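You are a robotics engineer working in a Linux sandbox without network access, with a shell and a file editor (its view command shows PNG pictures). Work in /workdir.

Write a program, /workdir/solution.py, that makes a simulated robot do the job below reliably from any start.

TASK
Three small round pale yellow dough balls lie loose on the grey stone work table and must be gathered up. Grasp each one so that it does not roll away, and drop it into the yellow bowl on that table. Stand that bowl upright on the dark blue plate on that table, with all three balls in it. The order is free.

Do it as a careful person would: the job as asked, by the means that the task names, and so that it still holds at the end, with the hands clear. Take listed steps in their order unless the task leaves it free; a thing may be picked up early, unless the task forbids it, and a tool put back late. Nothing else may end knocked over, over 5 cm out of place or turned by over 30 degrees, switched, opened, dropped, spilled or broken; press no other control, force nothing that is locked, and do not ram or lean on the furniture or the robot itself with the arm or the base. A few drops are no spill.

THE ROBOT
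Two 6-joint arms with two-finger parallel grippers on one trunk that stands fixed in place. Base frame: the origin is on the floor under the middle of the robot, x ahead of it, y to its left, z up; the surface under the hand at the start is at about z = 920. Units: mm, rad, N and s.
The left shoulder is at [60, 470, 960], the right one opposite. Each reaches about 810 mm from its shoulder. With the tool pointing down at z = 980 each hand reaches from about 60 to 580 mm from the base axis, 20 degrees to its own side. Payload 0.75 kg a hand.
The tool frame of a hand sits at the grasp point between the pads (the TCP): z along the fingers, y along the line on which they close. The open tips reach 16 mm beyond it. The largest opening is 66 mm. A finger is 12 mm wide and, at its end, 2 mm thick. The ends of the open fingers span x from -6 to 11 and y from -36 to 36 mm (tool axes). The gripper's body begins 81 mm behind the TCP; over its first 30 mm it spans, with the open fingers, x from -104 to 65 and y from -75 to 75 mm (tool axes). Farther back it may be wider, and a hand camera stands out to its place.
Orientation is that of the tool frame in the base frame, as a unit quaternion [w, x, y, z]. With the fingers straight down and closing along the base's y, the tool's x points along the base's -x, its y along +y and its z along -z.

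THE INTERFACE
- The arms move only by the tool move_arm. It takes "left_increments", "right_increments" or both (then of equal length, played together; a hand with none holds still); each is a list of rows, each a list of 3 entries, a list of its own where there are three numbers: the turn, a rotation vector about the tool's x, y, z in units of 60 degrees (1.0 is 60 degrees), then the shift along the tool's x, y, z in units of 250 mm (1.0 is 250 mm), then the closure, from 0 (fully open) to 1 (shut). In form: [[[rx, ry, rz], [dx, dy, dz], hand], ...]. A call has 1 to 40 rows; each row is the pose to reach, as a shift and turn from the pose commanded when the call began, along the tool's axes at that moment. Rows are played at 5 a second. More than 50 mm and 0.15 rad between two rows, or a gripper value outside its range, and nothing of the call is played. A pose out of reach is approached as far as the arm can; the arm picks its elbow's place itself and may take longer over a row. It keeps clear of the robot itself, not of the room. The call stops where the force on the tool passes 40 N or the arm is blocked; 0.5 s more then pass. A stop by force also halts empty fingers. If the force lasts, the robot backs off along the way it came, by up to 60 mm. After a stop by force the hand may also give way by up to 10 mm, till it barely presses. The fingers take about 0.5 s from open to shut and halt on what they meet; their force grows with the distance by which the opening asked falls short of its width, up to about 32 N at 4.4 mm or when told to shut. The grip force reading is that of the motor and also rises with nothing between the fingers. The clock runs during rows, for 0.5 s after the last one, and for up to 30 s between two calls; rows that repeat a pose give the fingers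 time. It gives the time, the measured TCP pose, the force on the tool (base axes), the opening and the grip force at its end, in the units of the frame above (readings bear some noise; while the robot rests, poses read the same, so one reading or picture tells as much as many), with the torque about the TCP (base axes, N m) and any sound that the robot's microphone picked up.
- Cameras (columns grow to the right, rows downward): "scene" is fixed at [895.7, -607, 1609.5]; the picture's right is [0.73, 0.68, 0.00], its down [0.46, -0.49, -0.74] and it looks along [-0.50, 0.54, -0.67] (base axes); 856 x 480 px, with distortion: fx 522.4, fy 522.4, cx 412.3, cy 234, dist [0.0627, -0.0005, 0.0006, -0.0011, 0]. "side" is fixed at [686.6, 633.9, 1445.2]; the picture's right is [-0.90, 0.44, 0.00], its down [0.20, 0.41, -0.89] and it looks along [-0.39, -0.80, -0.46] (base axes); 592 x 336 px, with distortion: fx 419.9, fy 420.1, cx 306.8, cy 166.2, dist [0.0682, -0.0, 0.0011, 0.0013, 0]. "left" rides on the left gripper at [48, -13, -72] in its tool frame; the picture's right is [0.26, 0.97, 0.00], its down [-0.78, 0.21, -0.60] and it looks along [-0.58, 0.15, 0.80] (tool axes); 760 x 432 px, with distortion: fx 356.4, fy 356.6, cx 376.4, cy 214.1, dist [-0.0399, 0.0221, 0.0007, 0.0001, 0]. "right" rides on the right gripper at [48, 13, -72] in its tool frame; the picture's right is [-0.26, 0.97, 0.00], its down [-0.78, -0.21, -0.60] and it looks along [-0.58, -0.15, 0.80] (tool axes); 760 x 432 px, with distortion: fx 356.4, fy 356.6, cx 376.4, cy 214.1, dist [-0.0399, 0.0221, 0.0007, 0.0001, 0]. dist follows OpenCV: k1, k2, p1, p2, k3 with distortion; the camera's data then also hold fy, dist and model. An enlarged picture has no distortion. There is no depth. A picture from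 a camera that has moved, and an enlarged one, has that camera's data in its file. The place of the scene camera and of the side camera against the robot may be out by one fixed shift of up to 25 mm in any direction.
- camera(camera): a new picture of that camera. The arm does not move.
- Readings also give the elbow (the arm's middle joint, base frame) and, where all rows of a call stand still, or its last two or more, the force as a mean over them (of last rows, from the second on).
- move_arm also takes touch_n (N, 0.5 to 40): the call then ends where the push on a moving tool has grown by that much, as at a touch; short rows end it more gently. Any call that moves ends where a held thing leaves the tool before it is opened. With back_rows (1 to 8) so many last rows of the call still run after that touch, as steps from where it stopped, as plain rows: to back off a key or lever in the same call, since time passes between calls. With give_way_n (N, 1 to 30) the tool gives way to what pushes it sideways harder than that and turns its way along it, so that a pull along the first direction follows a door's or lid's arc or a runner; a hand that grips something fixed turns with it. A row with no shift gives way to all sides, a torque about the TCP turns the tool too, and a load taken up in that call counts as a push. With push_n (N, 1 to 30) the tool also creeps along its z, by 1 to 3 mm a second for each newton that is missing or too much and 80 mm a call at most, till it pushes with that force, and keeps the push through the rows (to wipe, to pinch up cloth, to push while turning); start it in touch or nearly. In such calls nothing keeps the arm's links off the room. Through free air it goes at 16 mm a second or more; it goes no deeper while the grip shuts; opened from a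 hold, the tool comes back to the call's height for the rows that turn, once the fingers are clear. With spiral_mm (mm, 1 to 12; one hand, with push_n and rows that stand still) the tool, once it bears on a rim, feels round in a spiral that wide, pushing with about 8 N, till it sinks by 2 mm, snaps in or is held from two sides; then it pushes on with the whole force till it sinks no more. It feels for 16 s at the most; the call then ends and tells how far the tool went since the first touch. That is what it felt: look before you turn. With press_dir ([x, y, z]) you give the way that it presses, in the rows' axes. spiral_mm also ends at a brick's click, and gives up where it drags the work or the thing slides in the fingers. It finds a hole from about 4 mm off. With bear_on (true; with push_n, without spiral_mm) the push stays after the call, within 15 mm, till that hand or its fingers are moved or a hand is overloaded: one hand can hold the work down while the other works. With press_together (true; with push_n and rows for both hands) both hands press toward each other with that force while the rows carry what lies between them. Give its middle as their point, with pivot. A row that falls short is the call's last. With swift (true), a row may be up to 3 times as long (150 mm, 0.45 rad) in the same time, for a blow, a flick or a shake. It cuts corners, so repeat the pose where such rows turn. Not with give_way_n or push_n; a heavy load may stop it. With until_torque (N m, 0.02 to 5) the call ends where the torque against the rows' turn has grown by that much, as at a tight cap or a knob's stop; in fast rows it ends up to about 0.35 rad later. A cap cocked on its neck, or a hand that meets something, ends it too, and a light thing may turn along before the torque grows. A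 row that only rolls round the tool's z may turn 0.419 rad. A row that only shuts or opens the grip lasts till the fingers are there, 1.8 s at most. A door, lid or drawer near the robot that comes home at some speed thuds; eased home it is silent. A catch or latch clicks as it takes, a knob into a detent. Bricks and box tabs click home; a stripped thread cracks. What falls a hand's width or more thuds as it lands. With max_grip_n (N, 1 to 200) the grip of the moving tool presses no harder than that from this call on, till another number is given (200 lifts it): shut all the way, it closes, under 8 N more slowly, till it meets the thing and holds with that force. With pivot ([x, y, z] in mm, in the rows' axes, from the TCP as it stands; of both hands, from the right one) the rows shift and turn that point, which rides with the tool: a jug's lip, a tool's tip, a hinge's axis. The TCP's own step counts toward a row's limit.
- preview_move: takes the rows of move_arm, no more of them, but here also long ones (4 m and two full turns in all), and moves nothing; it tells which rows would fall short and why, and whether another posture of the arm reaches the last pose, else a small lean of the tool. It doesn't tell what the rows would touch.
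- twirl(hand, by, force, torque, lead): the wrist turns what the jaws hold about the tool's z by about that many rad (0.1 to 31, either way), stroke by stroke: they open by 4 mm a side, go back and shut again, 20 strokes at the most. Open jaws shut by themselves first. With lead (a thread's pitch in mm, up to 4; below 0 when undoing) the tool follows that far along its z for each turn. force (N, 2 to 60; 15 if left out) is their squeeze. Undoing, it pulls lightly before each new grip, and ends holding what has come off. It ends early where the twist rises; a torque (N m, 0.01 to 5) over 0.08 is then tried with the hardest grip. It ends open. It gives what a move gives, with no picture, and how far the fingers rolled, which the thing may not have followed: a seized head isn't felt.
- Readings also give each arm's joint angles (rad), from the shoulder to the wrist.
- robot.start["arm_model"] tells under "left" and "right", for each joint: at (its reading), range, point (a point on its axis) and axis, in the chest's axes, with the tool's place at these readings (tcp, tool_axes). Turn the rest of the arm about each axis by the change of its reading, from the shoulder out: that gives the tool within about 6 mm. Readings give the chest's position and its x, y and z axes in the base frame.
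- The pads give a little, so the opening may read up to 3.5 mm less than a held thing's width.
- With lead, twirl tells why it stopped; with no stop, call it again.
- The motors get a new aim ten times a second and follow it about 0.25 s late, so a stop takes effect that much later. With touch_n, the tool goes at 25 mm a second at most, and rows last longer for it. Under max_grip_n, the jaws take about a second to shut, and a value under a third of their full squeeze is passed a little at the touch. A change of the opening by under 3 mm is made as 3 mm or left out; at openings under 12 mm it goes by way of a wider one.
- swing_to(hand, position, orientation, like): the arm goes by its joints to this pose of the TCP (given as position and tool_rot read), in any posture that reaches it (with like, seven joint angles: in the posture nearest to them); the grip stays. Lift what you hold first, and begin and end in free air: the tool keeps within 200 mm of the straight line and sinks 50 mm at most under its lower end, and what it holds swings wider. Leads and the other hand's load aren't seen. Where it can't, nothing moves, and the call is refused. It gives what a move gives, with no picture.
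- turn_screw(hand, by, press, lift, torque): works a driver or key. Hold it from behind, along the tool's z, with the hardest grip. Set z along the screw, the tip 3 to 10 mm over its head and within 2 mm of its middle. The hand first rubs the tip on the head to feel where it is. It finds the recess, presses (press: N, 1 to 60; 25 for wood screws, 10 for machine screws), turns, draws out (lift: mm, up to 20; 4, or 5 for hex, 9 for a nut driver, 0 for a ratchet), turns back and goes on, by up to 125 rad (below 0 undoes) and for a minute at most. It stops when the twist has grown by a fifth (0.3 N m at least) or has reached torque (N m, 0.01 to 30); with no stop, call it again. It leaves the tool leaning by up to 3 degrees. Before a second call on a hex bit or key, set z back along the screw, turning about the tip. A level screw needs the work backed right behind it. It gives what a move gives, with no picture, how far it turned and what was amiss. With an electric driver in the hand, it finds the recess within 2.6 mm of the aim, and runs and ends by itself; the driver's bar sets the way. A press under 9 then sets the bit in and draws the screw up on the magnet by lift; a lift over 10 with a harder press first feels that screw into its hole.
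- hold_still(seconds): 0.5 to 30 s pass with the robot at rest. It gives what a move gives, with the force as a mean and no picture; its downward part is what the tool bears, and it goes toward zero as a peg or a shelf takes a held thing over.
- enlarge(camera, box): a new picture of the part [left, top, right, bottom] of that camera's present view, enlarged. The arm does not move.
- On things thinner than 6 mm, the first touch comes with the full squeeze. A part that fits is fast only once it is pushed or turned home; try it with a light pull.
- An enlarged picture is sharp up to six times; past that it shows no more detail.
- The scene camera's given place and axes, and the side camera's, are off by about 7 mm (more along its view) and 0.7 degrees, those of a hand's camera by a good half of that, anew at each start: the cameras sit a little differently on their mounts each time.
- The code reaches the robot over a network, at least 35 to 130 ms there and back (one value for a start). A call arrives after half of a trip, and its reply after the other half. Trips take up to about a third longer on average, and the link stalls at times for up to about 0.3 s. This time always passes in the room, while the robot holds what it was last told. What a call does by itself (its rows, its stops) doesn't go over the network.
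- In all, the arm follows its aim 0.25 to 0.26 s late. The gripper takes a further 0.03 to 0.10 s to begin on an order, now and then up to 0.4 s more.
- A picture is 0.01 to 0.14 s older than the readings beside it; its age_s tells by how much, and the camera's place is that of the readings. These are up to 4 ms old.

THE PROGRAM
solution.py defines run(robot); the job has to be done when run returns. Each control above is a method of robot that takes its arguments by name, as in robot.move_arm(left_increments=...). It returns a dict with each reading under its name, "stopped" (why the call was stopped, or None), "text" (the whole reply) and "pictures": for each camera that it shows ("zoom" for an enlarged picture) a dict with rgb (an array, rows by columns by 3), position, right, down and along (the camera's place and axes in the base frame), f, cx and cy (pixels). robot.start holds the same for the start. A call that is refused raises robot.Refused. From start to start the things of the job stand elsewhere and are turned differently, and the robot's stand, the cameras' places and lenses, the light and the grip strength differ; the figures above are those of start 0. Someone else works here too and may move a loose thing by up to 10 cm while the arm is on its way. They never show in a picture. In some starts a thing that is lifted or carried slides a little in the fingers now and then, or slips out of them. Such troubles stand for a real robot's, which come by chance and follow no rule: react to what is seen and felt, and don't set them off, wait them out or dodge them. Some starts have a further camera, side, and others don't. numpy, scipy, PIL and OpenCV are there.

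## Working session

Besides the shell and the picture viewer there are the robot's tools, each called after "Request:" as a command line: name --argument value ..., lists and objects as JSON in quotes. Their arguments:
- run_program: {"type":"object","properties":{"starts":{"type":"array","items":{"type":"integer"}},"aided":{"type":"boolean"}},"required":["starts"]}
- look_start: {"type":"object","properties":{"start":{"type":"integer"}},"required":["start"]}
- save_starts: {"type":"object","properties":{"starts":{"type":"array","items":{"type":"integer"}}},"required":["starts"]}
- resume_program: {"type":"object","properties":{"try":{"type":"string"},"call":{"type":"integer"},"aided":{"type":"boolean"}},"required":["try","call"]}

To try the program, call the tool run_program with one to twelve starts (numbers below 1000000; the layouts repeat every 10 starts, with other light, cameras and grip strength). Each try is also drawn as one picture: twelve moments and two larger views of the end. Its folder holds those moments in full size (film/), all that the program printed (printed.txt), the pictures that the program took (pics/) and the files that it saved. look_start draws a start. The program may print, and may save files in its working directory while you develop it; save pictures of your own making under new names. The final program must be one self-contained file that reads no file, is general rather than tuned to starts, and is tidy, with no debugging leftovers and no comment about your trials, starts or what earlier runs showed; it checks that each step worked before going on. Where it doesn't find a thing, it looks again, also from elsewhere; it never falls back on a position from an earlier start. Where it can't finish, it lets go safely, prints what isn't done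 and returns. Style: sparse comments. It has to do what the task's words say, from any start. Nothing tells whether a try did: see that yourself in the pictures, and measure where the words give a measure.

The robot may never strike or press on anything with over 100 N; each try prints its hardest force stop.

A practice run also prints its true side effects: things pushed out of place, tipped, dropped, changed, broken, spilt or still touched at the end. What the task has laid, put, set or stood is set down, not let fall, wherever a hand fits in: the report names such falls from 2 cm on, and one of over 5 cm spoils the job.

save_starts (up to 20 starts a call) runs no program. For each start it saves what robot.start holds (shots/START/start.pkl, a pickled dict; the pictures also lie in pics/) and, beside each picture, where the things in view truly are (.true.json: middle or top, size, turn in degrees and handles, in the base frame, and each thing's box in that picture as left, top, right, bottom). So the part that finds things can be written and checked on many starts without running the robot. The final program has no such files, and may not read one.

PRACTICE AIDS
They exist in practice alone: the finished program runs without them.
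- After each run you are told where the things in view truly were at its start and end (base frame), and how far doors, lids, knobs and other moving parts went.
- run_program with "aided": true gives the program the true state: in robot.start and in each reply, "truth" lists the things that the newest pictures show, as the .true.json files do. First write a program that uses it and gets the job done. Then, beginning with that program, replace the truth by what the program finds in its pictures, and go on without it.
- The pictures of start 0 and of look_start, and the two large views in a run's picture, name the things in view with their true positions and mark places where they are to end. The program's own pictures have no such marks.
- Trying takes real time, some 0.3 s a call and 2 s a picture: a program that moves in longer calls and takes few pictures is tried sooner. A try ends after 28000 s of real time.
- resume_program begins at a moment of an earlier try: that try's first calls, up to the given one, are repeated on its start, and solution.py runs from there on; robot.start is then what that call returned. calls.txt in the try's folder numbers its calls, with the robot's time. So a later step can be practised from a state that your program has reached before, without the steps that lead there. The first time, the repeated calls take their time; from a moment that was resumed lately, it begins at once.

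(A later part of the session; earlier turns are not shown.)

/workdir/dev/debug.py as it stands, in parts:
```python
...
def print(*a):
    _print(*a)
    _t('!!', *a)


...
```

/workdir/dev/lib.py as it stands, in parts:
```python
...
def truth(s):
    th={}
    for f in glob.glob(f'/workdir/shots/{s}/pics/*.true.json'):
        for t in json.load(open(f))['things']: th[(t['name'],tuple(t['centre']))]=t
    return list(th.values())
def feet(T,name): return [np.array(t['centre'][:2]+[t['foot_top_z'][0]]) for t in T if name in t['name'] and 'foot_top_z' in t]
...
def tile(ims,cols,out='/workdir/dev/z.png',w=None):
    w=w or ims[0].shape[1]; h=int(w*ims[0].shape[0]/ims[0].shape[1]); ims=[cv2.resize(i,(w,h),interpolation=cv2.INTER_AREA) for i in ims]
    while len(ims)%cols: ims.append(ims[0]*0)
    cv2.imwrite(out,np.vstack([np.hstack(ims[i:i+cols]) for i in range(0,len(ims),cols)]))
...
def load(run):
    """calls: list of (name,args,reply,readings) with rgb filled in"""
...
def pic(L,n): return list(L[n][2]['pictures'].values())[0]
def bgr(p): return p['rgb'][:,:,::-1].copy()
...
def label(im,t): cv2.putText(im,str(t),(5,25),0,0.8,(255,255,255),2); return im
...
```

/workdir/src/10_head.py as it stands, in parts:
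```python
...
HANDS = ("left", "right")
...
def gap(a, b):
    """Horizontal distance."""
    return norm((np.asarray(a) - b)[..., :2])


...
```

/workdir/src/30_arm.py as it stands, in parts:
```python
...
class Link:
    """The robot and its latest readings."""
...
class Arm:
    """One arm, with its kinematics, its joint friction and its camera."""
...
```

```bash
cd /workdir && cat src/50_job.py; cat dev/debug.py; cat dev/lib.py; cat dev/mk.sh
```

```text
# ---------------------------------------------------------------- the job

CARRY_HEIGHT = TABLE + 100
CENTRED = 16.0
ROUNDS = 16
SEARCH_PLACES = np.array([[x, y, TABLE] for x, y in (
    (420, 120), (560, 180), (400, 270), (560, 20), (380, -60), (520, -200), (400, -270), (640, -330), (250, -1))])


class SceneCamera:
    """The fixed camera; its true place is worked out from what the hand cameras see of the same things."""

    def __init__(self, link):
        self.link = link
        self.stated = np.array(link.robot.start["pictures"]["scene"]["position"], float)
        self.shift = np.zeros(3)
        self.rows, self.values = [np.diag([1 / 40, 1 / 40, 1 / 18])], [np.zeros(3)]

    def look(self):
        return View(self.link.picture("scene"), self.shift, fixed=True)

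    def drift(self, foot):
        ray = foot - self.stated - self.shift
        return np.c_[np.eye(2), -ray[:2] / ray[2]]

    def correct(self, world, known, seen, error):
        self.rows.append(self.drift(known) / error)
        self.values.append(((seen - known)[:2] + self.drift(known) @ self.shift) / error)
        change = np.linalg.lstsq(np.vstack(self.rows), np.concatenate(self.values), rcond=None)[0] - self.shift
        for foot in [foot for _, foot in world.obstacles()] + world.refuted:
            foot[:2] += self.drift(foot) @ change
        world.clutter.view.origin = world.clutter.view.origin + change
        self.shift = self.shift + change


class Job:
    def __init__(self, robot):
        self.link = Link(robot)
        self.arms = [Arm(self.link, hand) for hand in HANDS]
        self.scene = SceneCamera(self.link)
        self.world = World()
        self.searches = 0
        self.stands = 0

    def nearest_arm(self, place):
        return min(self.arms, key=lambda arm: gap(arm.shoulder, place))

    def park(self, arm):
        """Draw the arm aside, out of the scene camera's way."""
        if arm.parked:
            return
        sights = unit(WORK_CENTRE + np.array([[-200, 0, 0], [0, 250, 0], [0, -250, 0]]) - self.scene.stated)
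        for azimuth in np.sign(arm.shoulder[1]) * np.radians([0, 35, 70]):
            position = np.r_[(arm.shoulder + 250 * heading(azimuth))[:2], TRAVEL_HEIGHT + 10]
            if norm(np.cross(position + UP * 100 - self.scene.stated, sights)).min() > 200:
                break
        arm.travel(position, tool_axes(azimuth, 0.17))
        arm.parked = True

    def look_down(self, arm, place):
        for other in self.arms:
            if other is not arm:
                self.park(other)
        away = bearing(place - arm.shoulder)
        reach = max(gap(place, arm.shoulder) - 100, 220)
        arm.travel(np.r_[(arm.shoulder + reach * heading(away))[:2], TRAVEL_HEIGHT], tool_axes(away, 0.17))
        return arm.look()

    def observe(self, view, around=WORK_CENTRE, reach=WORK_RADIUS):
        """Take in a picture: the scene camera's renews what is known, a hand camera's only adds to it."""
        world = self.world
        for name, shape in (("bowl", BOWL), ("plate", PLATE)):
            known = getattr(world, name)
            seen = (view.find(shape, around, reach) if known is None else
                    view.find(shape, on_table(known), 150) if view.fixed else None)
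            if seen:
                setattr(world, name, on_table(seen.foot))
                if shape is BOWL and world.served:
                    ray = world.bowl + UP * BOWL.height - view.origin
                    world.bowl += (ray / ray[2] if view.fixed else UP) * PLATE_FLOOR
            if shape is BOWL and world.bowl is not None:
                view = view.without(view.silhouette(BOWL, world.bowl, 3))
        seen = [Sighting(on_table(ball.foot), UP, ball.support, ball.quality)
                for ball in view.sightings(BALL, around, reach, 25 if view.fixed else 8, slack=3 if view.fixed else 12)
                if gap(ball.foot, self.nearest_arm(ball.foot).shoulder) < 830
                and all(gap(ball.foot, place) > 25 for place in world.refuted)]
        if view.fixed:
            first, then = seen, [ball for ball in world.loose
                                 if view.hidden(view.project(ball.foot[None] + UP * EQUATOR))[0] > 0.5]
        else:
            first, then = world.loose, [ball for ball in seen if ball.quality > 0.5]
        world.loose = first + [ball for ball in then if all(gap(ball.foot, other.foot) > 38 for other in first)]

    def search(self, found):
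        """Look the table over with the hand cameras till something missing is found."""
        for place in SEARCH_PLACES:
            if found():
                break
            self.observe(self.look_down(self.nearest_arm(place), place), place, 220)

    def survey(self):
        """Find the things afresh, and see from above what is in the bowl and what it stands on."""
        world = self.world
        for arm in self.arms:
            self.park(arm)
        view = self.scene.look()
        self.observe(view)
        world.clutter = Clutter(view, world.obstacles())
        self.search(lambda: world.bowl is not None and world.plate is not None)
        if world.bowl is None:
            raise Trouble("the bowl is not to be found")
        view = self.look_down(self.nearest_arm(world.bowl), world.bowl)
        bowl = view.find(BOWL, world.bowl, 110, lean=0.1)
        if bowl is None:
            world.bowl = None
            raise Trouble("the bowl is not where it was seen")
        self.observe(self.scene.look())
        if gap(bowl.foot, world.bowl) < 100:
            self.scene.correct(world, world.bowl, bowl.foot, 20.0)
        world.bowl_up = bowl.up if bowl.up[2] < np.cos(0.14) else UP
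        view.origin = view.origin + world.bowl - bowl.foot
        if world.served:
            plate = view.without(view.silhouette(BOWL, world.bowl, 4)).glimpse(PLATE, on_table(world.bowl), 90)
            if plate:
                world.plate = on_table(plate.foot)
        self.observe(view, on_table(world.bowl), 260)

    def choose_ball(self, balls):
        options = []
        for arm in self.arms:
            release = self.world.plan_release(arm)
            for ball in balls:
                grasp = self.world.plan_grasp(arm, ball.foot)
                if grasp:
                    cost = grasp.cost + (release.cost if release else 12) + 40 * ramp(ball.quality, 0.6, 0.3)
                    options.append((cost, arm, ball))
        if not options:
            self.world.refuted += [ball.foot for ball in balls]
            raise Trouble("no ball can be grasped")
        return min(options, key=lambda option: option[0])[1:]

    def pick_ball(self, arm, ball):
        world = self.world
        view = self.look_down(arm, ball.foot)
        seen = view.find(BALL, ball.foot, 50)
        world.loose = [other for other in world.loose if seen or other is not ball]
        if seen is None:
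            world.refuted.append(ball.foot)
            raise Trouble("a ball is not where it was seen")
        view.origin = view.origin + ball.foot - seen.foot
        self.observe(view, ball.foot, 160)
        plan = world.plan_grasp(arm, ball.foot)
        if plan is None:
            raise Trouble("there is no room to grasp a ball")
        arm.set_opening(BALL_OPENING)
        foot = on_table(seen.foot + ball.foot) / [2, 2, 1]
        for standoff in (120, 60, 25, 0, 0, 0):
            target = foot + plan.offset + plan.axes @ [max(standoff - 60, 0) / 2, 0, -standoff]
            arm.go(target, plan.axes, 3.0 + standoff / 15, 12.0 + standoff / 8)
            seen = arm.look().find(BALL, foot, 20 + standoff / 5)
            if seen is None:
                raise Trouble("a ball was lost from sight")
            foot = seen.foot
            miss = (foot + UP * EQUATOR - arm.position) @ arm.axes - HOLD
            if standoff == 0 and np.abs(miss).max() < 3.0:
                break
        if gap(foot, ball.foot) < 30:
            self.scene.correct(world, ball.foot, foot, 5.0)
        arm.set_opening(0, force=4.0)
        if not holds_ball(arm):
            raise Trouble("the fingers missed a ball")
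        world.loose = [other for other in world.loose if other is not ball]
        return foot

    def drop_ball(self, arm):
        world = self.world
        clear = arm.position - 25 * arm.axes[:, 2]
        arm.go(np.r_[clear[:2], CARRY_HEIGHT], arm.axes, 12.0, 15.0, via=[(clear, arm.axes)])
        self.observe(self.scene.look())
        for _ in range(3):
            plan = world.plan_release(arm)
            if plan is None:
                raise Trouble(f"the bowl is beyond the {arm.hand} arm")
            hover = world.bowl + plan.offset - 20 * plan.axes[:, 2]
            arm.go(np.r_[hover[:2], max(hover[2], world.bowl[2] + 112)], plan.axes, 12.0, 25.0)
            view = arm.look()
            held = arm.position + arm.axes @ HOLD - UP * EQUATOR
            seen = view.without(view.silhouette(BALL, held, 8)).find(BOWL, world.bowl, 45, slack=6)
            if seen:
                break
            self.observe(self.scene.look())
        else:
            raise Trouble("the bowl was lost from sight")
        if gap(seen.foot, world.bowl) < 30:
            self.scene.correct(world, world.bowl, seen.foot, 7.0)
        arm.go(seen.foot + plan.offset, plan.axes, 6.0, 15.0)
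        if not holds_ball(arm):
            raise Trouble("a ball slipped away")
        arm.set_opening(RELEASE_OPENING)
        world.inside.append((plan.offset + plan.axes @ HOLD) * [1, 1, 0] + UP * BOWL_FLOOR)

    def put_ball_down(self, arm, origin):
        """Set a held ball on the table, if possible where the other hand can take it on."""
        world, other = self.world, self.arms[arm is self.arms[0]]
        options = []
        for distance in range(0, 301, 20):
            spot = origin + heading(bearing(world.bowl - origin)) * distance
            if gap(spot, world.bowl) < BOWL.radius + 35:
                break
            if distance == 0 or all(gap(spot, foot) > shape.radius + 35 for shape, foot in world.obstacles()):
                plan, onward = world.plan_grasp(arm, spot), world.plan_grasp(other, spot)
                if plan:
                    options.append((plan.cost + (onward.cost if onward else 12), spot + plan.offset, plan.axes))
        _, position, axes = min(options, key=lambda option: option[0], default=(0, origin + UP * 20, arm.axes))
        above = position - 25 * axes[:, 2]
        arm.go(above, axes, 5.0, 15.0, via=[(np.r_[above[:2], CARRY_HEIGHT], axes)])
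        arm.go(position + UP, axes, 4.0, 8.0)
        arm.set_opening(BALL_OPENING)

    def gather(self, balls):
        arm, ball = self.choose_ball(balls)
        origin = self.pick_ball(arm, ball)
        try:
            self.drop_ball(arm)
        finally:
            if holds_ball(arm):
                self.put_ball_down(arm, origin)

    def pick_bowl(self):
        """Pinch the rim; gives the arm, the bowl's foot, and the hand's pose on the bowl if that stood upright."""
        world = self.world
        plans = [(plan, arm) for arm in self.arms if (plan := world.plan_rim(arm))]
        if not plans:
            raise Trouble("neither arm reaches both the bowl and the plate")
        plan, arm = min(plans, key=lambda option: option[0].cost)
        self.look_down(arm, world.bowl)
        arm.set_opening(RIM_OPENING)
        foot = world.bowl.copy()
        for standoff in (125, 55):
            arm.go(foot + plan.offset - standoff * plan.axes[:, 2], plan.axes, 3.0 + standoff / 20, 20.0)
            seen = arm.look().find(BOWL, foot, 35, slack=6)
            if seen is None:
                raise Trouble("the bowl was lost from sight")
            foot = seen.foot
        if gap(foot, world.bowl) < 30:
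            self.scene.correct(world, world.bowl, foot, 4.0)
        arm.go(foot + plan.offset, plan.axes, 3.0, 10.0)
        arm.look()
        arm.set_opening(0)
        if not holds_bowl(arm):
            raise Trouble("the fingers missed the bowl's rim")
        right = turn(np.cross(world.bowl_up, UP))
        return arm, foot, Plan(0.0, right @ (arm.position - foot), right @ arm.axes)

    def plate_under(self, arm, bowl):
        """The plate as it shows past the held bowl."""
        for look in (arm.look, self.scene.look):
            view = look()
            view = view.without(view.silhouette(BOWL, bowl, 7))
            seen = view.glimpse(PLATE, self.world.plate, 30)
            if seen and gap(seen.foot, self.world.plate) < 22:
                return on_table(seen.foot)
        return None

    def carry_bowl(self, arm, grip, aside, level):
        """Bring the held bowl over the plate; gives the pose that stands it there."""
        world = self.world
        for _ in range(3):
            arm.go(aside + grip.offset, grip.axes, 8.0, 10.0)
            view = self.scene.look()
            seen = view.without(view.silhouette(BOWL, aside, 7)).find(PLATE, world.plate, 150)
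            if seen:
                world.plate = on_table(seen.foot)
            plan = world.plan_stand(arm, grip, aside)
            if plan is None:
                raise Trouble(f"the plate is beyond the {arm.hand} arm")
            over = np.r_[world.plate[:2], aside[2]]
            arm.go(over + plan.offset, plan.axes, 6.0, 15.0)
            if not holds_bowl(arm):
                raise Trouble("the bowl slipped away")
            plate = self.plate_under(arm, over)
            if plate is not None:
                world.plate = (world.plate + plate) / 2
                break
        return np.r_[world.plate[:2], level + PLATE_FLOOR] + plan.offset, plan.axes

    def serve(self):
        world = self.world
        arm, foot, grip = self.pick_bowl()
        level = foot[2] + TABLE - world.bowl[2]
        aside = np.r_[foot[:2], level + BOWL_LIFT]
        position, axes = foot + grip.offset, grip.axes
        try:
            position, axes = self.carry_bowl(arm, grip, aside, level)
            world.bowl = world.plate + UP * PLATE_FLOOR
            self.stands += 1
        except Trouble:
            world.bowl = None
            raise
        finally:
            if holds_bowl(arm):
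                arm.go(np.r_[position[:2], aside[2] + grip.offset[2] - 4], axes, 6.0, 15.0)
                arm.press_down(position - UP * 7, axes)
                arm.look()

    def let_go(self):
        for arm in self.arms:
            if arm.position[2] < TRAVEL_HEIGHT - 30:
                if arm.width < RIM_OPENING - 3:
                    arm.set_opening(RIM_OPENING)
                arm.back_out(60)
            if arm.width < OPEN - 2:
                arm.set_opening(OPEN)

    def step(self):
        """Do the next thing that is left to do; False if there is none."""
        world = self.world
        self.survey()
        missing = len(world.inside) < BALLS
        if missing and not world.loose and self.searches < 2:
            self.searches += 1
            world.refuted.clear()
            self.search(lambda: world.loose)
        balls = [ball for ball in world.loose if missing or ball.quality > 0.65]
        if balls:
            self.gather(balls)
        elif world.plate is not None and gap(world.bowl, world.plate) > CENTRED + 4 * self.stands:
            self.serve()
        else:
            return False
        return True

    def run(self):
        for _ in range(ROUNDS):
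            try:
                if not self.step():
                    break
            except Trouble as trouble:
                print(f"Looking again: {trouble}.")
            self.let_go()
        for arm in self.arms:
            self.park(arm)
        if len(self.world.inside) < BALLS:
            print(f"Not done: only {len(self.world.inside)} of the {BALLS} balls are in the bowl.")
        if not self.world.served:
            print("Not done: the bowl does not stand on the plate.")


def holds_ball(arm):
    return arm.closure > 0.9 and 30 < arm.width < 46


def holds_bowl(arm):
    return arm.closure > 0.9 and 1.0 < arm.width < 12


def run(robot):
    Job(robot).run()


# ---- dev only
import pickle as _pk, traceback as _tb, functools as _ft, time as _time
np.set_printoptions(precision=1, suppress=True, linewidth=200)
_LOG = []
_TR = open('trace.txt', 'w')
_print = print


def _t(*a):
    _print(*a, file=_TR, flush=True)


def print(*a):
    _print(*a)
    _t('!!', *a)


_STATE = {"n": 0, "truth": None, "clock": 0, "t0": _time.process_time()}


class _Spy:
    def __init__(self, robot):
        self._r, self.start, self.Refused = robot, robot.start, robot.Refused
        _LOG.append(("start", None, self._strip(robot.start)))

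    def _strip(self, o):
        o = dict(o)
        if "pictures" in o:
            o["pictures"] = {c: {k: v for k, v in p.items() if k != "rgb"} for c, p in o["pictures"].items()}
        return o

    def __getattr__(self, name):
        def call(**k):
            o = getattr(self._r, name)(**k)
            _STATE["n"] += 1
            _STATE["clock"] = o.get("clock", _STATE["clock"])
            if o.get("truth"):
                _STATE["truth"] = o["truth"]
            _LOG.append((name, k, self._strip(o)))
            if name != "move_arm":
                _t(f"      #{_STATE['n']} {name} {k}")
            elif o["stopped"] or "out of reach" in o["text"] or "sound" in o["text"] or "heard" in o["text"]:
                _t(f"      #{_STATE['n']} TEXT", o["text"][:400].replace("\n", " | "))
            return o
        return call


def _true(shape, foot):
    name = "ball" if shape is BALL else "bowl" if shape is BOWL else "plate"
    feet = [np.r_[t["centre"][:2], t["foot_top_z"][0]] for t in _STATE["truth"] or [] if name in t["name"] and t.get("foot_top_z")]
    return f" err {foot - min(feet, key=lambda f: norm(f - foot))}" if feet else ""


def _wrap(cls, name, show):
    old = getattr(cls, name)

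    @_ft.wraps(old)
    def new(self, *a, **k):
        out = old(self, *a, **k)
        show(self, out, *a, **k)
        return out
    setattr(cls, name, new)


def _enter(cls, name):
    old = getattr(cls, name)

    @_ft.wraps(old)
    def new(self, *a, **k):
        _t(f"== {name} after #{_STATE['n']} t={_STATE['clock']:.0f}", *[getattr(x, "hand", getattr(x, "foot", "")) for x in a])
        return old(self, *a, **k)
    setattr(cls, name, new)


def _nm(shape):
    return "ball" if shape is BALL else "bowl" if shape is BOWL else "plate"


for _m in ("find", "glimpse"):
  _wrap(View, _m, lambda s, o, shape, around, *a, _m=_m, **k: _t(
    f"      {_m} {'scene' if s.fixed else 'hand'} {_nm(shape)}", f"None near {around}" if o is None else
    f"{o.foot} d {o.foot - around} q {o.quality:.2f} sup {o.support:.2f} lean {np.degrees(np.arccos(min(1, o.up[2]))):.0f}" + _true(shape, o.foot)))
_wrap(Arm, "go", lambda s, o, p, ax, *a, **k: _t(
    f"   #{_STATE['n']} {s.hand} go {p} miss {s.position - p} {np.degrees(norm(turn_vector(s.axes.T @ ax))):.1f}deg tilt {np.degrees(np.arccos(-ax[2, 2])):.0f} w {s.width} F {np.array(s.link.readings[s.hand + '_force'])}"))
_wrap(Arm, "set_opening", lambda s, o, *a, **k: _t(
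    f"   #{_STATE['n']} {s.hand} opening {a} {k} -> {s.width} grip {s.link.readings[s.hand + '_grasp_force']}"))
_wrap(Job, "observe", lambda s, o, *a, **k: _t(
    "      loose", *[f"{b.foot[:2]} q{b.quality:.2f}" for b in s.world.loose], "inside", *[b[:2] for b in s.world.inside], "shift", s.scene.shift))
for _n in ("survey", "register", "pick_ball", "drop_ball", "pick_bowl", "carry_bowl", "let_go", "put_ball_down"):
    if hasattr(Job, _n):
        _enter(Job, _n)
_run = run


def run(robot):
    try:
        _run(_Spy(robot))
    except Exception:
        print(_tb.format_exc())
    finally:
        _t(f"calls {_STATE['n']} clock {_STATE['clock']:.0f} cpu {_time.process_time() - _STATE['t0']:.0f}")
        _pk.dump(_LOG, open("log.pkl", "wb"))
import sys,glob,pickle,json,numpy as np,cv2
np.set_printoptions(linewidth=220,suppress=True,precision=1)
src=''.join(open(f).read() for f in sorted(glob.glob('/workdir/src/*.py')))
exec(compile(src,'src','exec'))
def truth(s):
    th={}
    for f in glob.glob(f'/workdir/shots/{s}/pics/*.true.json'):
        for t in json.load(open(f))['things']: th[(t['name'],tuple(t['centre']))]=t
    return list(th.values())
def feet(T,name): return [np.array(t['centre'][:2]+[t['foot_top_z'][0]]) for t in T if name in t['name'] and 'foot_top_z' in t]
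def draw(im,v,shape,s,col=(0,255,0)):
    P,_=v.outline(shape,s.foot,s.up,72); uv=np.clip(v.project(P),-3000,3000)
    cv2.polylines(im,[(uv*16).astype(np.int32)],True,col,1,cv2.LINE_AA,4)
def tile(ims,cols,out='/workdir/dev/z.png',w=None):
    w=w or ims[0].shape[1]; h=int(w*ims[0].shape[0]/ims[0].shape[1]); ims=[cv2.resize(i,(w,h),interpolation=cv2.INTER_AREA) for i in ims]
    while len(ims)%cols: ims.append(ims[0]*0)
    cv2.imwrite(out,np.vstack([np.hstack(ims[i:i+cols]) for i in range(0,len(ims),cols)]))
import os,types
def load(run):
    """calls: list of (name,args,reply,readings) with rgb filled in"""
    log=pickle.load(open(f'/workdir/runs/{run}/log.pkl','rb'))
    files=[f for f in sorted(glob.glob(f'/workdir/runs/{run}/pics/*.png')) if not os.path.basename(f).startswith('000_')]
    out=[]; last=log[0][2]; k=0
    for c,p in last['pictures'].items():
        f=f'/workdir/runs/{run}/pics/000_{c}.png'
        if os.path.exists(f): p['rgb']=cv2.imread(f)[:,:,::-1].copy()
    for name,args,o in log:
        if 'left_position' in o: last=o
        if name in('camera','enlarge'):
            for c,p in o['pictures'].items(): p['rgb']=cv2.imread(files[k])[:,:,::-1].copy(); p['file']=files[k]; k+=1
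        out.append((name,args,o,last))
    return out
def pic(L,n): return list(L[n][2]['pictures'].values())[0]
def bgr(p): return p['rgb'][:,:,::-1].copy()
class Replay:
    def __init__(s,L):
        s.L=L; s.link=Link(types.SimpleNamespace(start=L[0][2])); s.arms={h:Arm(s.link,h) for h in HANDS}
    def view(s,n,shift=0.):
        cam=s.L[n][1]['camera']; p=pic(s.L,n); s.link.readings=s.L[n][3]
        if cam in HANDS:
            s.link.picture=lambda c:p
            return s.arms[cam].look()
        return View(p,shift,fixed=True)
def label(im,t): cv2.putText(im,str(t),(5,25),0,0.8,(255,255,255),2); return im
import re
SH={'ball':BALL,'bowl':BOWL,'plate':PLATE}
def trace(run):
    f=f'/workdir/runs/{run}/trace.txt'
    return open(f if os.path.exists(f) else f'/workdir/runs/{run}/printed.txt').read().split('\n')
def finds(run):
    """(call, method, cam kind, shape name, ok, around, stage)"""
    n=0; stage=''; out=[]; pics={}
    for l in trace(run):
        m=re.match(r"\s+#(\d+) camera {'camera': '(\w+)'",l)
        if m: pics['scene' if m[2]=='scene' else 'hand']=int(m[1])
        if l.startswith('=='): stage=l.split()[1]
        m=re.match(r"\s+(find|glimpse) (hand|scene) (\w+) (None near )?\[([^\]]*)\](?: d \[([^\]]*)\])?",l)
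        if m:
            p=np.array(m[5].split(),float)
            out.append((pics[m[2]],m[1],m[2],m[3],not m[4],p if m[4] else p-np.array(m[6].split(),float),stage))
    return out
def masked(rp,n,stage):
    v=rp.view(n); a=rp.arms[rp.L[n][1]['camera']]
    if 30<a.width<46 and stage=='drop_ball': v=v.without(v.silhouette(BALL,a.position+a.axes@HOLD-UP*EQUATOR,8))
    return v
#!/bin/bash
cd /workdir
if [ "$1" = final ]; then cat src/*.py > solution.py; else cat src/*.py dev/debug.py > solution.py; fi
python3 -c "import ast;ast.parse(open('solution.py').read())" && wc -l solution.py
```

```bash
cd /workdir && for d in runs/*; do echo $d $(stat -c '%y' $d/calls.txt | cut -c1-19) $(ls $d/pics | head -1) $(stat -c '%y' $d/pics/$(ls $d/pics | head -1) | cut -c12-19) $(tail -1 $d/printed.txt | cut -c1-60); done; cat > dev/t8.py <<'E'
from lib import *
for s in range(10):
    T=truth(s); st=pickle.load(open(f'/workdir/shots/{s}/start.pkl','rb'))
    link=Link(types.SimpleNamespace(start=st)); A=[Arm(link,h) for h in HANDS]
    print(s,'sh',A[0].shoulder,A[1].shoulder)
    for n in ('ball','bowl','plate'):
        for f in feet(T,n): print('    ',n,f,'L %.0f R %.0f'%(gap(f,A[0].shoulder),gap(f,A[1].shoulder)))
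E
cd dev && python3 t8.py
```

```text
runs/002_start12 1970-01-01 00:00:00 000_left.json 00:00:00 0 65.9 0.1
runs/003_start1 1970-01-01 00:00:00 000_left.json 00:00:00 chest axes: [[1.0, 0.0, 0.0], [0.0, 1.0, 0.0], [0.0, 0.0, 1.
runs/003_start13 1970-01-01 00:00:00 000_left.json 00:00:00 chest axes: [[1.0, 0.0, 0.0], [0.0, 1.0, 0.0], [0.0, 0.0, 1.
runs/004_start4 1970-01-01 00:00:00 000_left.json 00:00:00 right [ 300. -430. 1150.] [ 3.3 0.8 -1.3] 0.2 112.5
runs/004_start7 1970-01-01 00:00:00 000_left.json 00:00:00 right [ 300. -430. 1150.] [ 0.9 0.2 -0.8] 0.2 116.5
runs/006_start0 1970-01-01 00:00:00 000_left.json 00:00:00 calls 113 clock 155 cpu 16
runs/006_start4 1970-01-01 00:00:00 000_left.json 00:00:00 calls 110 clock 148 cpu 13
runs/007_start1 1970-01-01 00:00:00 000_left.json 00:00:00 calls 156 clock 231 cpu 30
runs/007_start13 1970-01-01 00:00:00 000_left.json 00:00:00 calls 200 clock 281 cpu 35
runs/007_start2 1970-01-01 00:00:00 000_left.json 00:00:00 calls 252 clock 358 cpu 57
runs/007_start3 1970-01-01 00:00:00 000_left.json 00:00:00 calls 416 clock 556 cpu 84
runs/007_start5 1970-01-01 00:00:00 000_left.json 00:00:00 calls 204 clock 295 cpu 35
runs/007_start6 1970-01-01 00:00:00 000_left.json 00:00:00 calls 336 clock 487 cpu 53
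runs/007_start7 1970-01-01 00:00:00 000_left.json 00:00:00 calls 132 clock 203 cpu 24
runs/007_start8 1970-01-01 00:00:00 000_left.json 00:00:00 calls 133 clock 187 cpu 18
runs/007_start9 1970-01-01 00:00:00 000_left.json 00:00:00 calls 502 clock 698 cpu 128
0 sh [ 60.1 470.  960. ] [  60.1 -470.   960. ]
     ball [514. 135. 920.] L 564 R 756
     ball [400.  53. 920.] L 538 R 624
     ball [552.  30. 920.] L 660 R 701
     bowl [ 336. -103.  920.] L 636 R 459
     plate [ 545. -284.  920.] L 896 R 519
1 sh [ 60.2 470.2 959.8] [  60.2 -469.8  959.8]
     ball [559.  72. 920.] L 638 R 736
     ball [409. -18. 920.] L 600 R 571
     ball [554. -27. 920.] L 701 R 663
     bowl [ 371. -138.  920.] L 683 R 455
     plate [ 528. -277.  920.] L 882 R 506
2 sh [ 60. 470. 960.] [  60. -470.  960.]
     ball [622. 228. 920.] L 612 R 896
     ball [474. 144. 920.] L 527 R 741
     ball [583. 180. 920.] L 598 R 834
     bowl [359.  15. 920.] L 544 R 570
     plate [ 583. -143.  920.] L 806 R 617
3 sh [ 60.1 470.  959.9] [  60.1 -470.   959.9]
     ball [534.  26. 920.] L 649 R 686
     ball [453.  98. 920.] L 541 R 691
     ball [463.   4. 920.] L 616 R 622
     bowl [333. -73. 920.] L 608 R 482
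     plate [ 509. -170.  920.] L 782 R 540
4 sh [ 60.1 470.  960. ] [  60.1 -470.   960. ]
     ball [565.  -5. 920.] L 693 R 686
     ball [477. -23. 920.] L 646 R 611
     ball [623. -60. 920.] L 773 R 696
     bowl [ 416. -139.  920.] L 705 R 486
     plate [ 586. -307.  920.] L 938 R 551
5 sh [ 60.  470.  960.1] [  60.  -470.   960.1]
     ball [595. 144. 920.] L 626 R 814
     ball [473.  25. 920.] L 607 R 645
     ball [570.  23. 920.] L 678 R 709
     bowl [ 390. -118.  920.] L 674 R 482
     plate [ 586. -224.  920.] L 871 R 581
6 sh [ 59.9 470.  960. ] [  59.9 -470.   960. ]
     ball [472.  99. 920.] L 554 R 703
     ball [521. 152. 920.] L 560 R 774
     ball [586. 115. 920.] L 635 R 787
     bowl [356. -60. 920.] L 607 R 506
     plate [ 562. -180.  920.] L 821 R 580
7 sh [ 59.8 470.2 959.9] [  59.8 -469.8  959.9]
     ball [518. 115. 920.] L 580 R 743
     ball [388.  -2. 920.] L 575 R 571
     ball [418.  63. 920.] L 542 R 642
     bowl [ 322. -105.  920.] L 632 R 449
     plate [ 540. -243.  920.] L 860 R 531
8 sh [ 60.1 470.  960. ] [  60.1 -470.   960. ]
     ball [383. 114. 920.] L 481 R 667
     ball [352.  47. 920.] L 514 R 594
     ball [472.   6. 920.] L 620 R 629
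     bowl [ 381. -162.  920.] L 709 R 445
     plate [ 709. -138.  920.] L 889 R 729
9 sh [ 60.  470.  960.1] [  60.  -470.   960.1]
     ball [612. 263. 920.] L 590 R 918
     ball [438. 148. 920.] L 497 R 724
     ball [532. 248. 920.] L 522 R 859
     bowl [364.  53. 920.] L 516 R 605
     plate [ 544. -103.  920.] L 750 R 607
```

```bash
cd /workdir/dev && cat > t9.py <<'E'
from lib import *
for run in sys.argv[1:]:
    L=load(run); print(run)
    held=False
    for n,(name,args,o,last) in enumerate(L):
        if name=='camera':
            for h in HANDS:
                w=last[h+'_width']
                if 0.5<w<12:
                    ax=Rotation.from_quat(np.roll(last[h+'_tool_rot'],-1)).as_matrix(); p=np.array(last[h+'_position'])
                    for t in o.get('truth',[]):
                        if 'bowl' in t['name']:
                            c=np.array(t['centre']); print('  #',n,args['camera'],h,'t %.1f'%last['clock'],'w',w,'tcp',p,'c',c,'in tool',(c-p)@ax,'tilt',t.get('tilt'),t.get('foot_top_z'),'F',last[h+'_force'])
E
python3 t9.py $(ls ../runs | grep -E '^00[67]')
```

```text
006_start0
  # 98 right right t 136.5 w 4.4 tcp [ 368.  -168.4 1000.1] c [ 331. -108.  994.] in tool [13.1 64.  28.1] tilt 6 [954.0, 1033.0] F [1.0, 2.2, -10.3]
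  # 99 scene right t 136.5 w 4.4 tcp [ 368.  -168.4 1000.1] c [ 331. -108.  994.] in tool [13.1 64.  28.1] tilt 6 [955.0, 1033.0] F [1.0, 2.2, -10.3]
  # 101 right right t 141.4 w 4.2 tcp [ 559.4 -377.8 1001.1] c [ 563. -309.  994.] in tool [13.5 61.6 28.6] tilt 6 [954.0, 1034.0] F [-24.5, 0.1, -11.5]
  # 102 scene right t 141.4 w 4.2 tcp [ 559.4 -377.8 1001.1] c [ 563. -309.  994.] in tool [13.5 61.6 28.6] tilt 6 [954.0, 1034.0] F [-24.5, 0.1, -11.5]
  # 106 right right t 146.5 w 4.2 tcp [ 560.7 -375.7  970.8] c [ 562. -307.  968.] in tool [15.8 62.3 24.6] tilt 10 [921.0, 1015.0] F [2.2, 0.8, 12.4]
006_start4
  # 97 right right t 130.0 w 2.9 tcp [ 435.4 -205.3 1019.2] c [ 419. -138.  992.] in tool [-0.9 57.  47.9] tilt 1 [960.0, 1023.0] F [6.8, 3.9, -8.3]
  # 98 scene right t 130.0 w 2.9 tcp [ 435.4 -205.3 1019.2] c [ 419. -138.  992.] in tool [-0.9 57.  47.9] tilt 1 [960.0, 1024.0] F [6.8, 3.9, -8.3]
  # 100 right right t 134.1 w 2.9 tcp [ 570.6 -371.9 1020.7] c [ 585. -304.  994.] in tool [-1.5 56.8 48. ] tilt 1 [962.0, 1025.0] F [-26.7, -1.4, -12.7]
  # 101 scene right t 134.1 w 2.9 tcp [ 570.6 -371.9 1020.7] c [ 585. -304.  994.] in tool [-1.5 56.8 48. ] tilt 1 [962.0, 1025.0] F [-26.7, -1.4, -12.7]
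  # 103 right right t 136.9 w 2.9 tcp [ 573.8 -374.9  986.1] c [ 588. -306.  960.] in tool [-1.2 57.7 48. ] tilt 2 [927.0, 994.0] F [16.9, -0.6, 14.8]
007_start1
  # 140 scene right t 210.4 w 4.8 tcp [ 408.3 -201.3 1000.6] c [ 375. -138.  990.] in tool [-4.1 64.2 33.1] tilt 4 [953.0, 1027.0] F [-0.8, -0.5, -12.2]
  # 142 right right t 214.2 w 4.8 tcp [ 539.8 -352.1 1006.3] c [ 535. -282.  995.] in tool [-2.9 62.7 33.6] tilt 4 [958.0, 1031.0] F [-23.4, -0.9, -10.4]
  # 143 scene right t 214.2 w 4.8 tcp [ 539.8 -352.1 1006.3] c [ 535. -283.  995.] in tool [-2.8 61.8 33.2] tilt 4 [958.0, 1031.0] F [-23.4, -0.9, -10.4]
  # 147 right right t 218.2 w 4.8 tcp [ 541.3 -353.1  973.5] c [ 537. -283.  963.] in tool [-3.  62.5 33.6] tilt 5 [926.0, 999.0] F [10.8, 1.7, 0.8]
007_start13
  # 184 scene right t 259.3 w 2.8 tcp [ 333.8 -142.1 1004.2] c [336. -77. 988.] in tool [ 1.7 56.6 36.1] tilt 3 [953.0, 1022.0] F [0.0, 0.5, -13.3]
  # 186 right right t 262.6 w 2.8 tcp [ 483.  -230.6 1009.6] c [ 511. -170.  992.] in tool [ 0.6 57.6 38.1] tilt 3 [958.0, 1026.0] F [-18.2, -7.0, -10.1]
  # 187 scene right t 262.6 w 2.8 tcp [ 483.  -230.6 1009.6] c [ 511. -170.  992.] in tool [ 0.6 57.6 38.1] tilt 3 [958.0, 1026.0] F [-18.2, -7.0, -10.1]
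  # 191 right right t 266.9 w 2.8 tcp [ 484.2 -229.1  978.3] c [ 513. -169.  962.] in tool [-0.2 57.3 37.7] tilt 4 [926.0, 998.0] F [4.8, 2.8, -3.3]
007_start2
  # 236 scene right t 335.1 w 2.7 tcp [ 372.3  -58.1 1004.1] c [350.  14. 977.] in tool [13.  63.  47.9] tilt 3 [942.0, 1013.0] F [-0.6, -0.9, -11.7]
  # 238 right right t 339.4 w 2.7 tcp [ 567.4 -212.9 1004.5] c [ 579. -140.  978.] in tool [13.2 61.4 47. ] tilt 3 [943.0, 1014.0] F [-23.2, -10.4, -11.9]
  # 239 scene right t 339.4 w 2.7 tcp [ 567.4 -212.9 1004.5] c [ 579. -140.  978.] in tool [13.2 61.4 47. ] tilt 3 [943.0, 1014.0] F [-23.2, -10.4, -11.9]
  # 243 right right t 343.4 w 2.7 tcp [ 566.6 -212.4  986.2] c [ 580. -139.  964.] in tool [12.8 61.7 45.7] tilt 6 [922.0, 1005.0] F [21.7, 9.2, 5.6]
007_start3
007_start5
  # 189 scene right t 271.0 w 5.0 tcp [ 411.7 -186.   999.1] c [ 395. -118.  990.] in tool [ 0.8 63.6 30.8] tilt 5 [952.0, 1027.0] F [-1.2, 0.1, -12.6]
  # 191 right right t 274.8 w 5.0 tcp [ 588.5 -293.1 1002.8] c [ 599. -225.  994.] in tool [ 0.5 62.4 30.6] tilt 5 [956.0, 1033.0] F [-26.6, -5.5, -10.6]
  # 195 right right t 279.1 w 5.0 tcp [ 583.5 -294.   970.8] c [ 594. -226.  963.] in tool [ 0.8 62.3 30.3] tilt 6 [923.0, 1004.0] F [23.5, 4.1, 2.7]
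007_start6
  # 222 scene right t 325.9 w 2.9 tcp [ 369.  -131.7 1009.6] c [346. -62. 986.] in tool [11.3 61.6 44.9] tilt 2 [953.0, 1019.0] F [1.0, -0.2, -13.4]
  # 224 right right t 329.9 w 3.0 tcp [ 544.  -244.4 1015.8] c [ 539. -167.  975.] in tool [23.6 56.1 63.1] tilt 10 [926.0, 1023.0] F [-22.7, -5.3, -9.9]
  # 225 scene right t 329.9 w 3.0 tcp [ 544.  -244.4 1015.8] c [ 539. -167.  975.] in tool [23.6 56.1 63.1] tilt 10 [926.0, 1023.0] F [-22.7, -5.3, -9.9]
  # 227 scene right t 335.2 w 3.7 tcp [ 370.6 -135.7 1014.8] c [340. -70. 961.] in tool [20.8 47.5 73.9] tilt 14 [913.0, 1009.0] F [17.7, 13.6, 1.9]
  # 229 right right t 340.2 w 3.4 tcp [ 608.9 -292.6 1017. ] c [ 639. -225.  969.] in tool [25.5 49.7 68.2] tilt 13 [918.0, 1019.0] F [-28.6, -6.7, -12.1]
  # 230 scene right t 340.2 w 3.4 tcp [ 608.9 -292.6 1017. ] c [ 639. -225.  969.] in tool [25.5 49.7 68.2] tilt 13 [918.0, 1019.0] F [-28.6, -6.7, -12.1]
  # 234 right right t 344.7 w 2.9 tcp [ 612.  -294.1  997.7] c [ 650. -223.  965.] in tool [22.8 60.5 58.2] tilt 8 [922.0, 1008.0] F [11.4, 3.9, 1.6]
007_start7
  # 116 scene right t 179.1 w 2.9 tcp [ 251.4  -97.4 1005.3] c [320. -98. 990.] in tool [ -7.4 -59.6  36.5] tilt 4 [954.0, 1026.0] F [1.8, 1.5, -12.7]
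  # 118 right right t 183.8 w 2.9 tcp [ 485.8 -201.7 1008.6] c [ 545. -236.  994.] in tool [ -6.1 -59.5  36.3] tilt 4 [958.0, 1030.0] F [-14.7, -12.7, -8.9]
  # 119 scene right t 183.8 w 2.9 tcp [ 485.8 -201.7 1008.6] c [ 545. -236.  994.] in tool [ -6.1 -59.5  36.3] tilt 4 [958.0, 1030.0] F [-14.7, -12.7, -8.9]
  # 123 right right t 188.3 w 2.9 tcp [ 489.  -199.6  976.4] c [ 548. -233.  962.] in tool [ -6.8 -59.1  35.6] tilt 4 [926.0, 998.0] F [-3.8, -2.1, -6.5]
007_start8
  # 116 scene right t 159.5 w 3.1 tcp [ 339.1 -131.8 1010.3] c [ 412. -149.  994.] in tool [ 27.2 -64.9  30.4] tilt 14 [940.0, 1047.0] F [1.6, 2.1, -9.9]
  # 119 right right t 165.8 w 3.1 tcp [ 651.4 -112.1 1006.6] c [ 718. -148.  992.] in tool [ 25.4 -65.7  31.1] tilt 15 [938.0, 1047.0] F [-3.2, -2.2, -12.4]
  # 120 scene right t 165.8 w 3.1 tcp [ 651.4 -112.1 1006.6] c [ 718. -148.  992.] in tool [ 25.4 -65.7  31.1] tilt 15 [938.0, 1047.0] F [-3.2, -2.2, -12.4]
  # 124 right right t 170.1 w 3.1 tcp [ 650.1 -110.1  983.3] c [ 717. -149.  971.] in tool [ 26.7 -67.6  29.3] tilt 16 [915.0, 1027.0] F [18.9, 9.9, -0.3]
007_start9
```

```bash
cd /workdir/dev && cat > t10.py <<'E'
from lib import *
ims=[]
for run,ns in (('007_start6',(224,229,234)),('007_start2',(238,243)),('007_start5',(191,195)),('007_start7',(118,123))):
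    L=load(run)
    first=max(n for n in range(ns[0]) if L[n][0]=='camera' and L[n][1]['camera']=='right')
    for n in (first,)+ns: ims.append(label(bgr(pic(L,n)),f'{run} {n}'))
    if len(ns)==2:
        second=max(n for n in range(first) if L[n][0]=='camera' and L[n][1]['camera']=='right')
        ims.append(label(bgr(pic(L,second)),f'{run} {second}'))
tile(ims,4,w=500)
E
python3 t10.py; cd ../runs; for r in 00[67]*; do echo $r; grep -B1 "opening (0,) {'force'" $r/printed.txt | grep find | awk '{print $4,$5,$6,$7,$8, $(NF-3),$(NF-2),$(NF-1),$NF}'; grep -A12 '== pick_bowl' $r/printed.txt | grep 'find hand bowl'; done
```

```text
006_start0
006_start4
007_start1
[556.4 -26.2 916.4] d [0.2 [ 2.4 0.8 -3.6]
[412.4 -19.5 917.8] d [-0.4 [ 3.4 -1.5 -2.2]
      find hand bowl [ 370.6 -149.5  917.2] d [-2.6 -4.9 -2.8] q 0.87 sup 0.35 lean 1 err [ -0.4 -11.5  -2.8]
      find hand bowl [ 370.9 -144.3  913.5] d [ 0.3  5.2 -3.8] q 0.76 sup 0.31 lean 1 err [-0.1 -6.3 -6.5]
007_start13
[452.3 92.6 922.2] d [-1. err [-0.7 -5.4 2.2]
[461.1 -3. 920.6] d [-1.3 err [-1.9 -7. 0.6]
[531.9 34.6 923.6] d [-0.2 err [-2.1 8.6 3.6]
[494.6 11.7 919.8] d [-1.5 err [-1.4 6.7 -0.2]
[535.2 38. 923. ] d [-1.8 -7. 3. ]
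      find hand bowl [340.2 -75.1 919. ] d [ 9.1 -1.9 -1. ] q 0.89 sup 0.36 lean 1 err [ 7.2 -2.1 -1. ]
      find hand bowl [336.2 -73.9 917.7] d [-4.   1.2 -1.4] q 0.60 sup 0.26 lean 1 err [ 3.2 -0.9 -2.3]
007_start2
[472.8 137.9 922.1] d [-1.9 err [-1.2 -6.1 2.1]
[582.3 171.4 925.6] d [-0.9 err [-0.7 -8.6 5.6]
[620.1 222.8 923.6] d [-1.4 err [-1.9 -5.2 3.6]
[525.8 148.9 921.9] d [-1.5 err [-0.2 -6.1 1.9]
[525.4 148.7 921.9] d [-1.1 err [-0.6 -6.3 1.9]
[527.8 148.5 922. ] d [-0.2 -6.5 2. ]
[528.1 149.4 922.3] d [-1.2 [ 0.1 -5.6 2.3]
      find hand bowl [356.2   5.3 919. ] d [-2.4 -5.1 -1. ] q 0.87 sup 0.35 lean 1 err [-2.8 -9.7 -1. ]
      find hand bowl [357.7   9.1 916.8] d [ 1.4  3.8 -2.2] q 0.73 sup 0.29 lean 0 err [-1.3 -5.9 -3.2]
007_start3
[452.5 92.2 922.2] d [-1.7 err [-0.5 -5.8 2.2]
[461.5 -3.6 920.7] d [-1.4 err [-1.5 -7.6 0.7]
[529.1 33.5 925.1] d [-0.2 err [-4.9 7.5 5.1]
[491.4 11.5 921.5] d [-1.2 err [-1.6 5.5 1.5]
[493.2 11.2 921.1] d [-0.7 err [-1.8 5.2 1.1]
[494.5 11.5 921.6] d [-0.6 err [-2.5 5.5 1.6]
[495.5 11. 921.5] d [-0.7 err [-2.5 5. 1.5]
[494.9 10.6 921.7] d [-0.8 err [-2.1 5.6 1.7]
[494.3 11.7 921.4] d [-0.9 err [-1.7 5.7 1.4]
[494.9 10.6 921.7] d [-0.9 err [-2.1 5.6 1.7]
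[493.3 -2.8 922.8] d [-0.7 err [-1.7 -6.8 2.8]
      find hand bowl [338.6 -75.2 918.8] d [ 5.2 -5.2 -1.2] q 0.62 sup 0.25 lean 1 err [ 5.6 -2.2 -1.2]
      find hand bowl None near [338.6 -75.2 918.8]
      find hand bowl [339.3 -75.5 918.8] d [ 5.8 -5.6 -1.2] q 0.73 sup 0.29 lean 1 err [ 6.3 -2.5 -1.2]
      find hand bowl None near [339.3 -75.5 918.8]
      find hand bowl [339.  -75.4 918.6] d [ 5.3 -5.6 -1.4] q 0.62 sup 0.25 lean 1 err [ 6.  -2.4 -1.4]
      find hand bowl None near [339.  -75.4 918.6]
      find hand bowl [339.1 -75.3 918.5] d [ 5.4 -5.5 -1.5] q 0.76 sup 0.31 lean 0 err [ 6.1 -2.3 -1.5]
      find hand bowl None near [339.1 -75.3 918.5]
      find hand bowl [338.9 -75.3 918.5] d [ 4.9 -5.4 -1.5] q 0.69 sup 0.28 lean 1 err [ 5.9 -2.3 -1.5]
      find hand bowl None near [338.9 -75.3 918.5]
007_start5
[569.1 27.1 915.2] d [0.8 err [-0.9 4.1 -4.8]
[476.4 23.1 919.4] d [ [ 3.4 -1.9 -0.6]
[597.1 145.6 918.3] d [ [ 2.1 1.6 -1.7]
[507.2 37.4 915.8] d [0.6 [ 0.2 2.4 -4.2]
[511.8 -34.3 916.3] d [0.6 [ 1.8 -1.3 -3.7]
      find hand bowl [ 387.9 -128.3  916.3] d [-0.6 -9.6 -3.7] q 0.93 sup 0.39 lean 2 err [ -2.1 -10.3  -3.7]
      find hand bowl [ 391.2 -121.6  913.6] d [ 3.3  6.7 -2.7] q 0.83 sup 0.33 lean 2 err [ 1.2 -3.6 -6.4]
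007_start6
[585.3 112.4 922.3] d [ err [-0.7 -2.6 2.3]
[592.1 207.9 922. ] d [-0.9 -2.1 2. ]
[424.6 11.2 921.5] d [-0.1 err [-2.4 -2.8 1.5]
[489.9 39.8 921.9] d [ err [-1.1 -3.2 1.9]
[471. 95.9 922.4] d [-0.1 err [-1. -3.1 2.4]
[423.7 28.9 921.9] d [-0.3 err [-1.3 -3.1 1.9]
      find hand bowl [353.6 -64.3 922.1] d [0.7 5.6 2.1] q 0.69 sup 0.28 lean 1 err [-2.4 -4.3  2.1]
      find hand bowl [356.8 -65.  922. ] d [ 3.2 -0.7 -0.1] q 0.69 sup 0.28 lean 1 err [ 0.8 -5.   2. ]
      find hand bowl None near [ 650.5 -228.8  931. ]
      find hand bowl None near [ 650.4 -228.9  931. ]
      find hand bowl None near [ 650.2 -228.6  931. ]
      find hand bowl None near [ 650.2 -228.1  931. ]
      find hand bowl [ 642.9 -227.   932.1] d [-7.   1.   1.1] q 0.52 sup 0.21 lean 1 err [-9.1 -4.   7.1]
      find hand bowl None near [ 642.9 -227.   932.1]
      find hand bowl None near [ 649.9 -227.8  931. ]
      find hand bowl None near [ 649.7 -227.4  931. ]
      find hand bowl None near [ 649.7 -227.5  931. ]
007_start7
[419.1 62. 921.5] d [ [ 1.1 -1. 1.5]
[519.5 123.7 919.6] d [ [ 1.5 8.7 -0.4]
      find hand bowl [ 317.3 -106.3  920.9] d [-5.5 -1.7  0.9] q 1.00 sup 0.50 lean 1 err [-4.7 -1.3  0.9]
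      find hand bowl [ 318.8 -105.6  919.9] d [ 1.5  0.7 -1. ] q 0.95 sup 0.42 lean 1 err [-3.2 -0.6 -0.1]
007_start8
[355.1 46.3 920.6] d [-0.5 [ 3.1 -0.7 0.6]
[474.8 7.3 920. ] d [2.8 1.3 0. ]
[384.4 116.1 922. ] d [1.4 2.1 2. ]
      find hand bowl [ 378.2 -164.6  913.3] d [-3.2  1.6 -6.7] q 0.98 sup 0.54 lean 3 err [-2.8 -2.6 -6.7]
      find hand bowl [ 377.1 -151.8  915.9] d [-1.1 12.8  2.7] q 0.49 sup 0.54 lean 2 err [-3.9 10.2 -4.1]
      find hand bowl [ 414.6 -158.8  916.3] d [  6.8 -10.2  -3.7] q 0.54 sup 0.25 lean 5 err [ 5.6 -9.8 -3.7]
      find hand bowl [ 401.1 -139.6  916.2] d [-13.5  19.2  -0.1] q 1.00 sup 0.44 lean 2 err [-7.9  9.4 -3.8]
007_start9
[533.1 248.9 922.2] d [ err [1.1 0.9 2.2]
[613.3 263.5 921.5] d [ err [1.3 0.5 1.5]
[588.6 168.1 920.5] d [ err [1.6 0.1 0.5]
[439.5 150.5 922.2] d [-0.3 err [1.5 2.5 2.2]
[515.2 132.3 921.8] d [ err [1.2 0.3 1.8]
[439.7 149.6 922.1] d [ err [1.7 2.6 2.1]
[515.9 132.3 922. ] d [0.9 0.3 2. ]
[516.8 132.3 922.2] d [ err [1.8 1.3 2.2]
[519.2 132.2 921.5] d [ err [1.2 0.2 1.5]
[519.9 133.3 921.7] d [ err [0.9 1.3 1.7]
[520. 134.1 921.9] d [ err [1. 1.1 1.9]
[520.7 133.1 921.9] d [ err [1.7 1.1 1.9]
[520.7 133.8 921.9] d [ err [1.7 0.8 1.9]
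[520.2 134.7 921.7] d [ err [1.2 0.7 1.7]
[520.3 136.6 921.8] d [ err [1.3 0.6 1.8]
```

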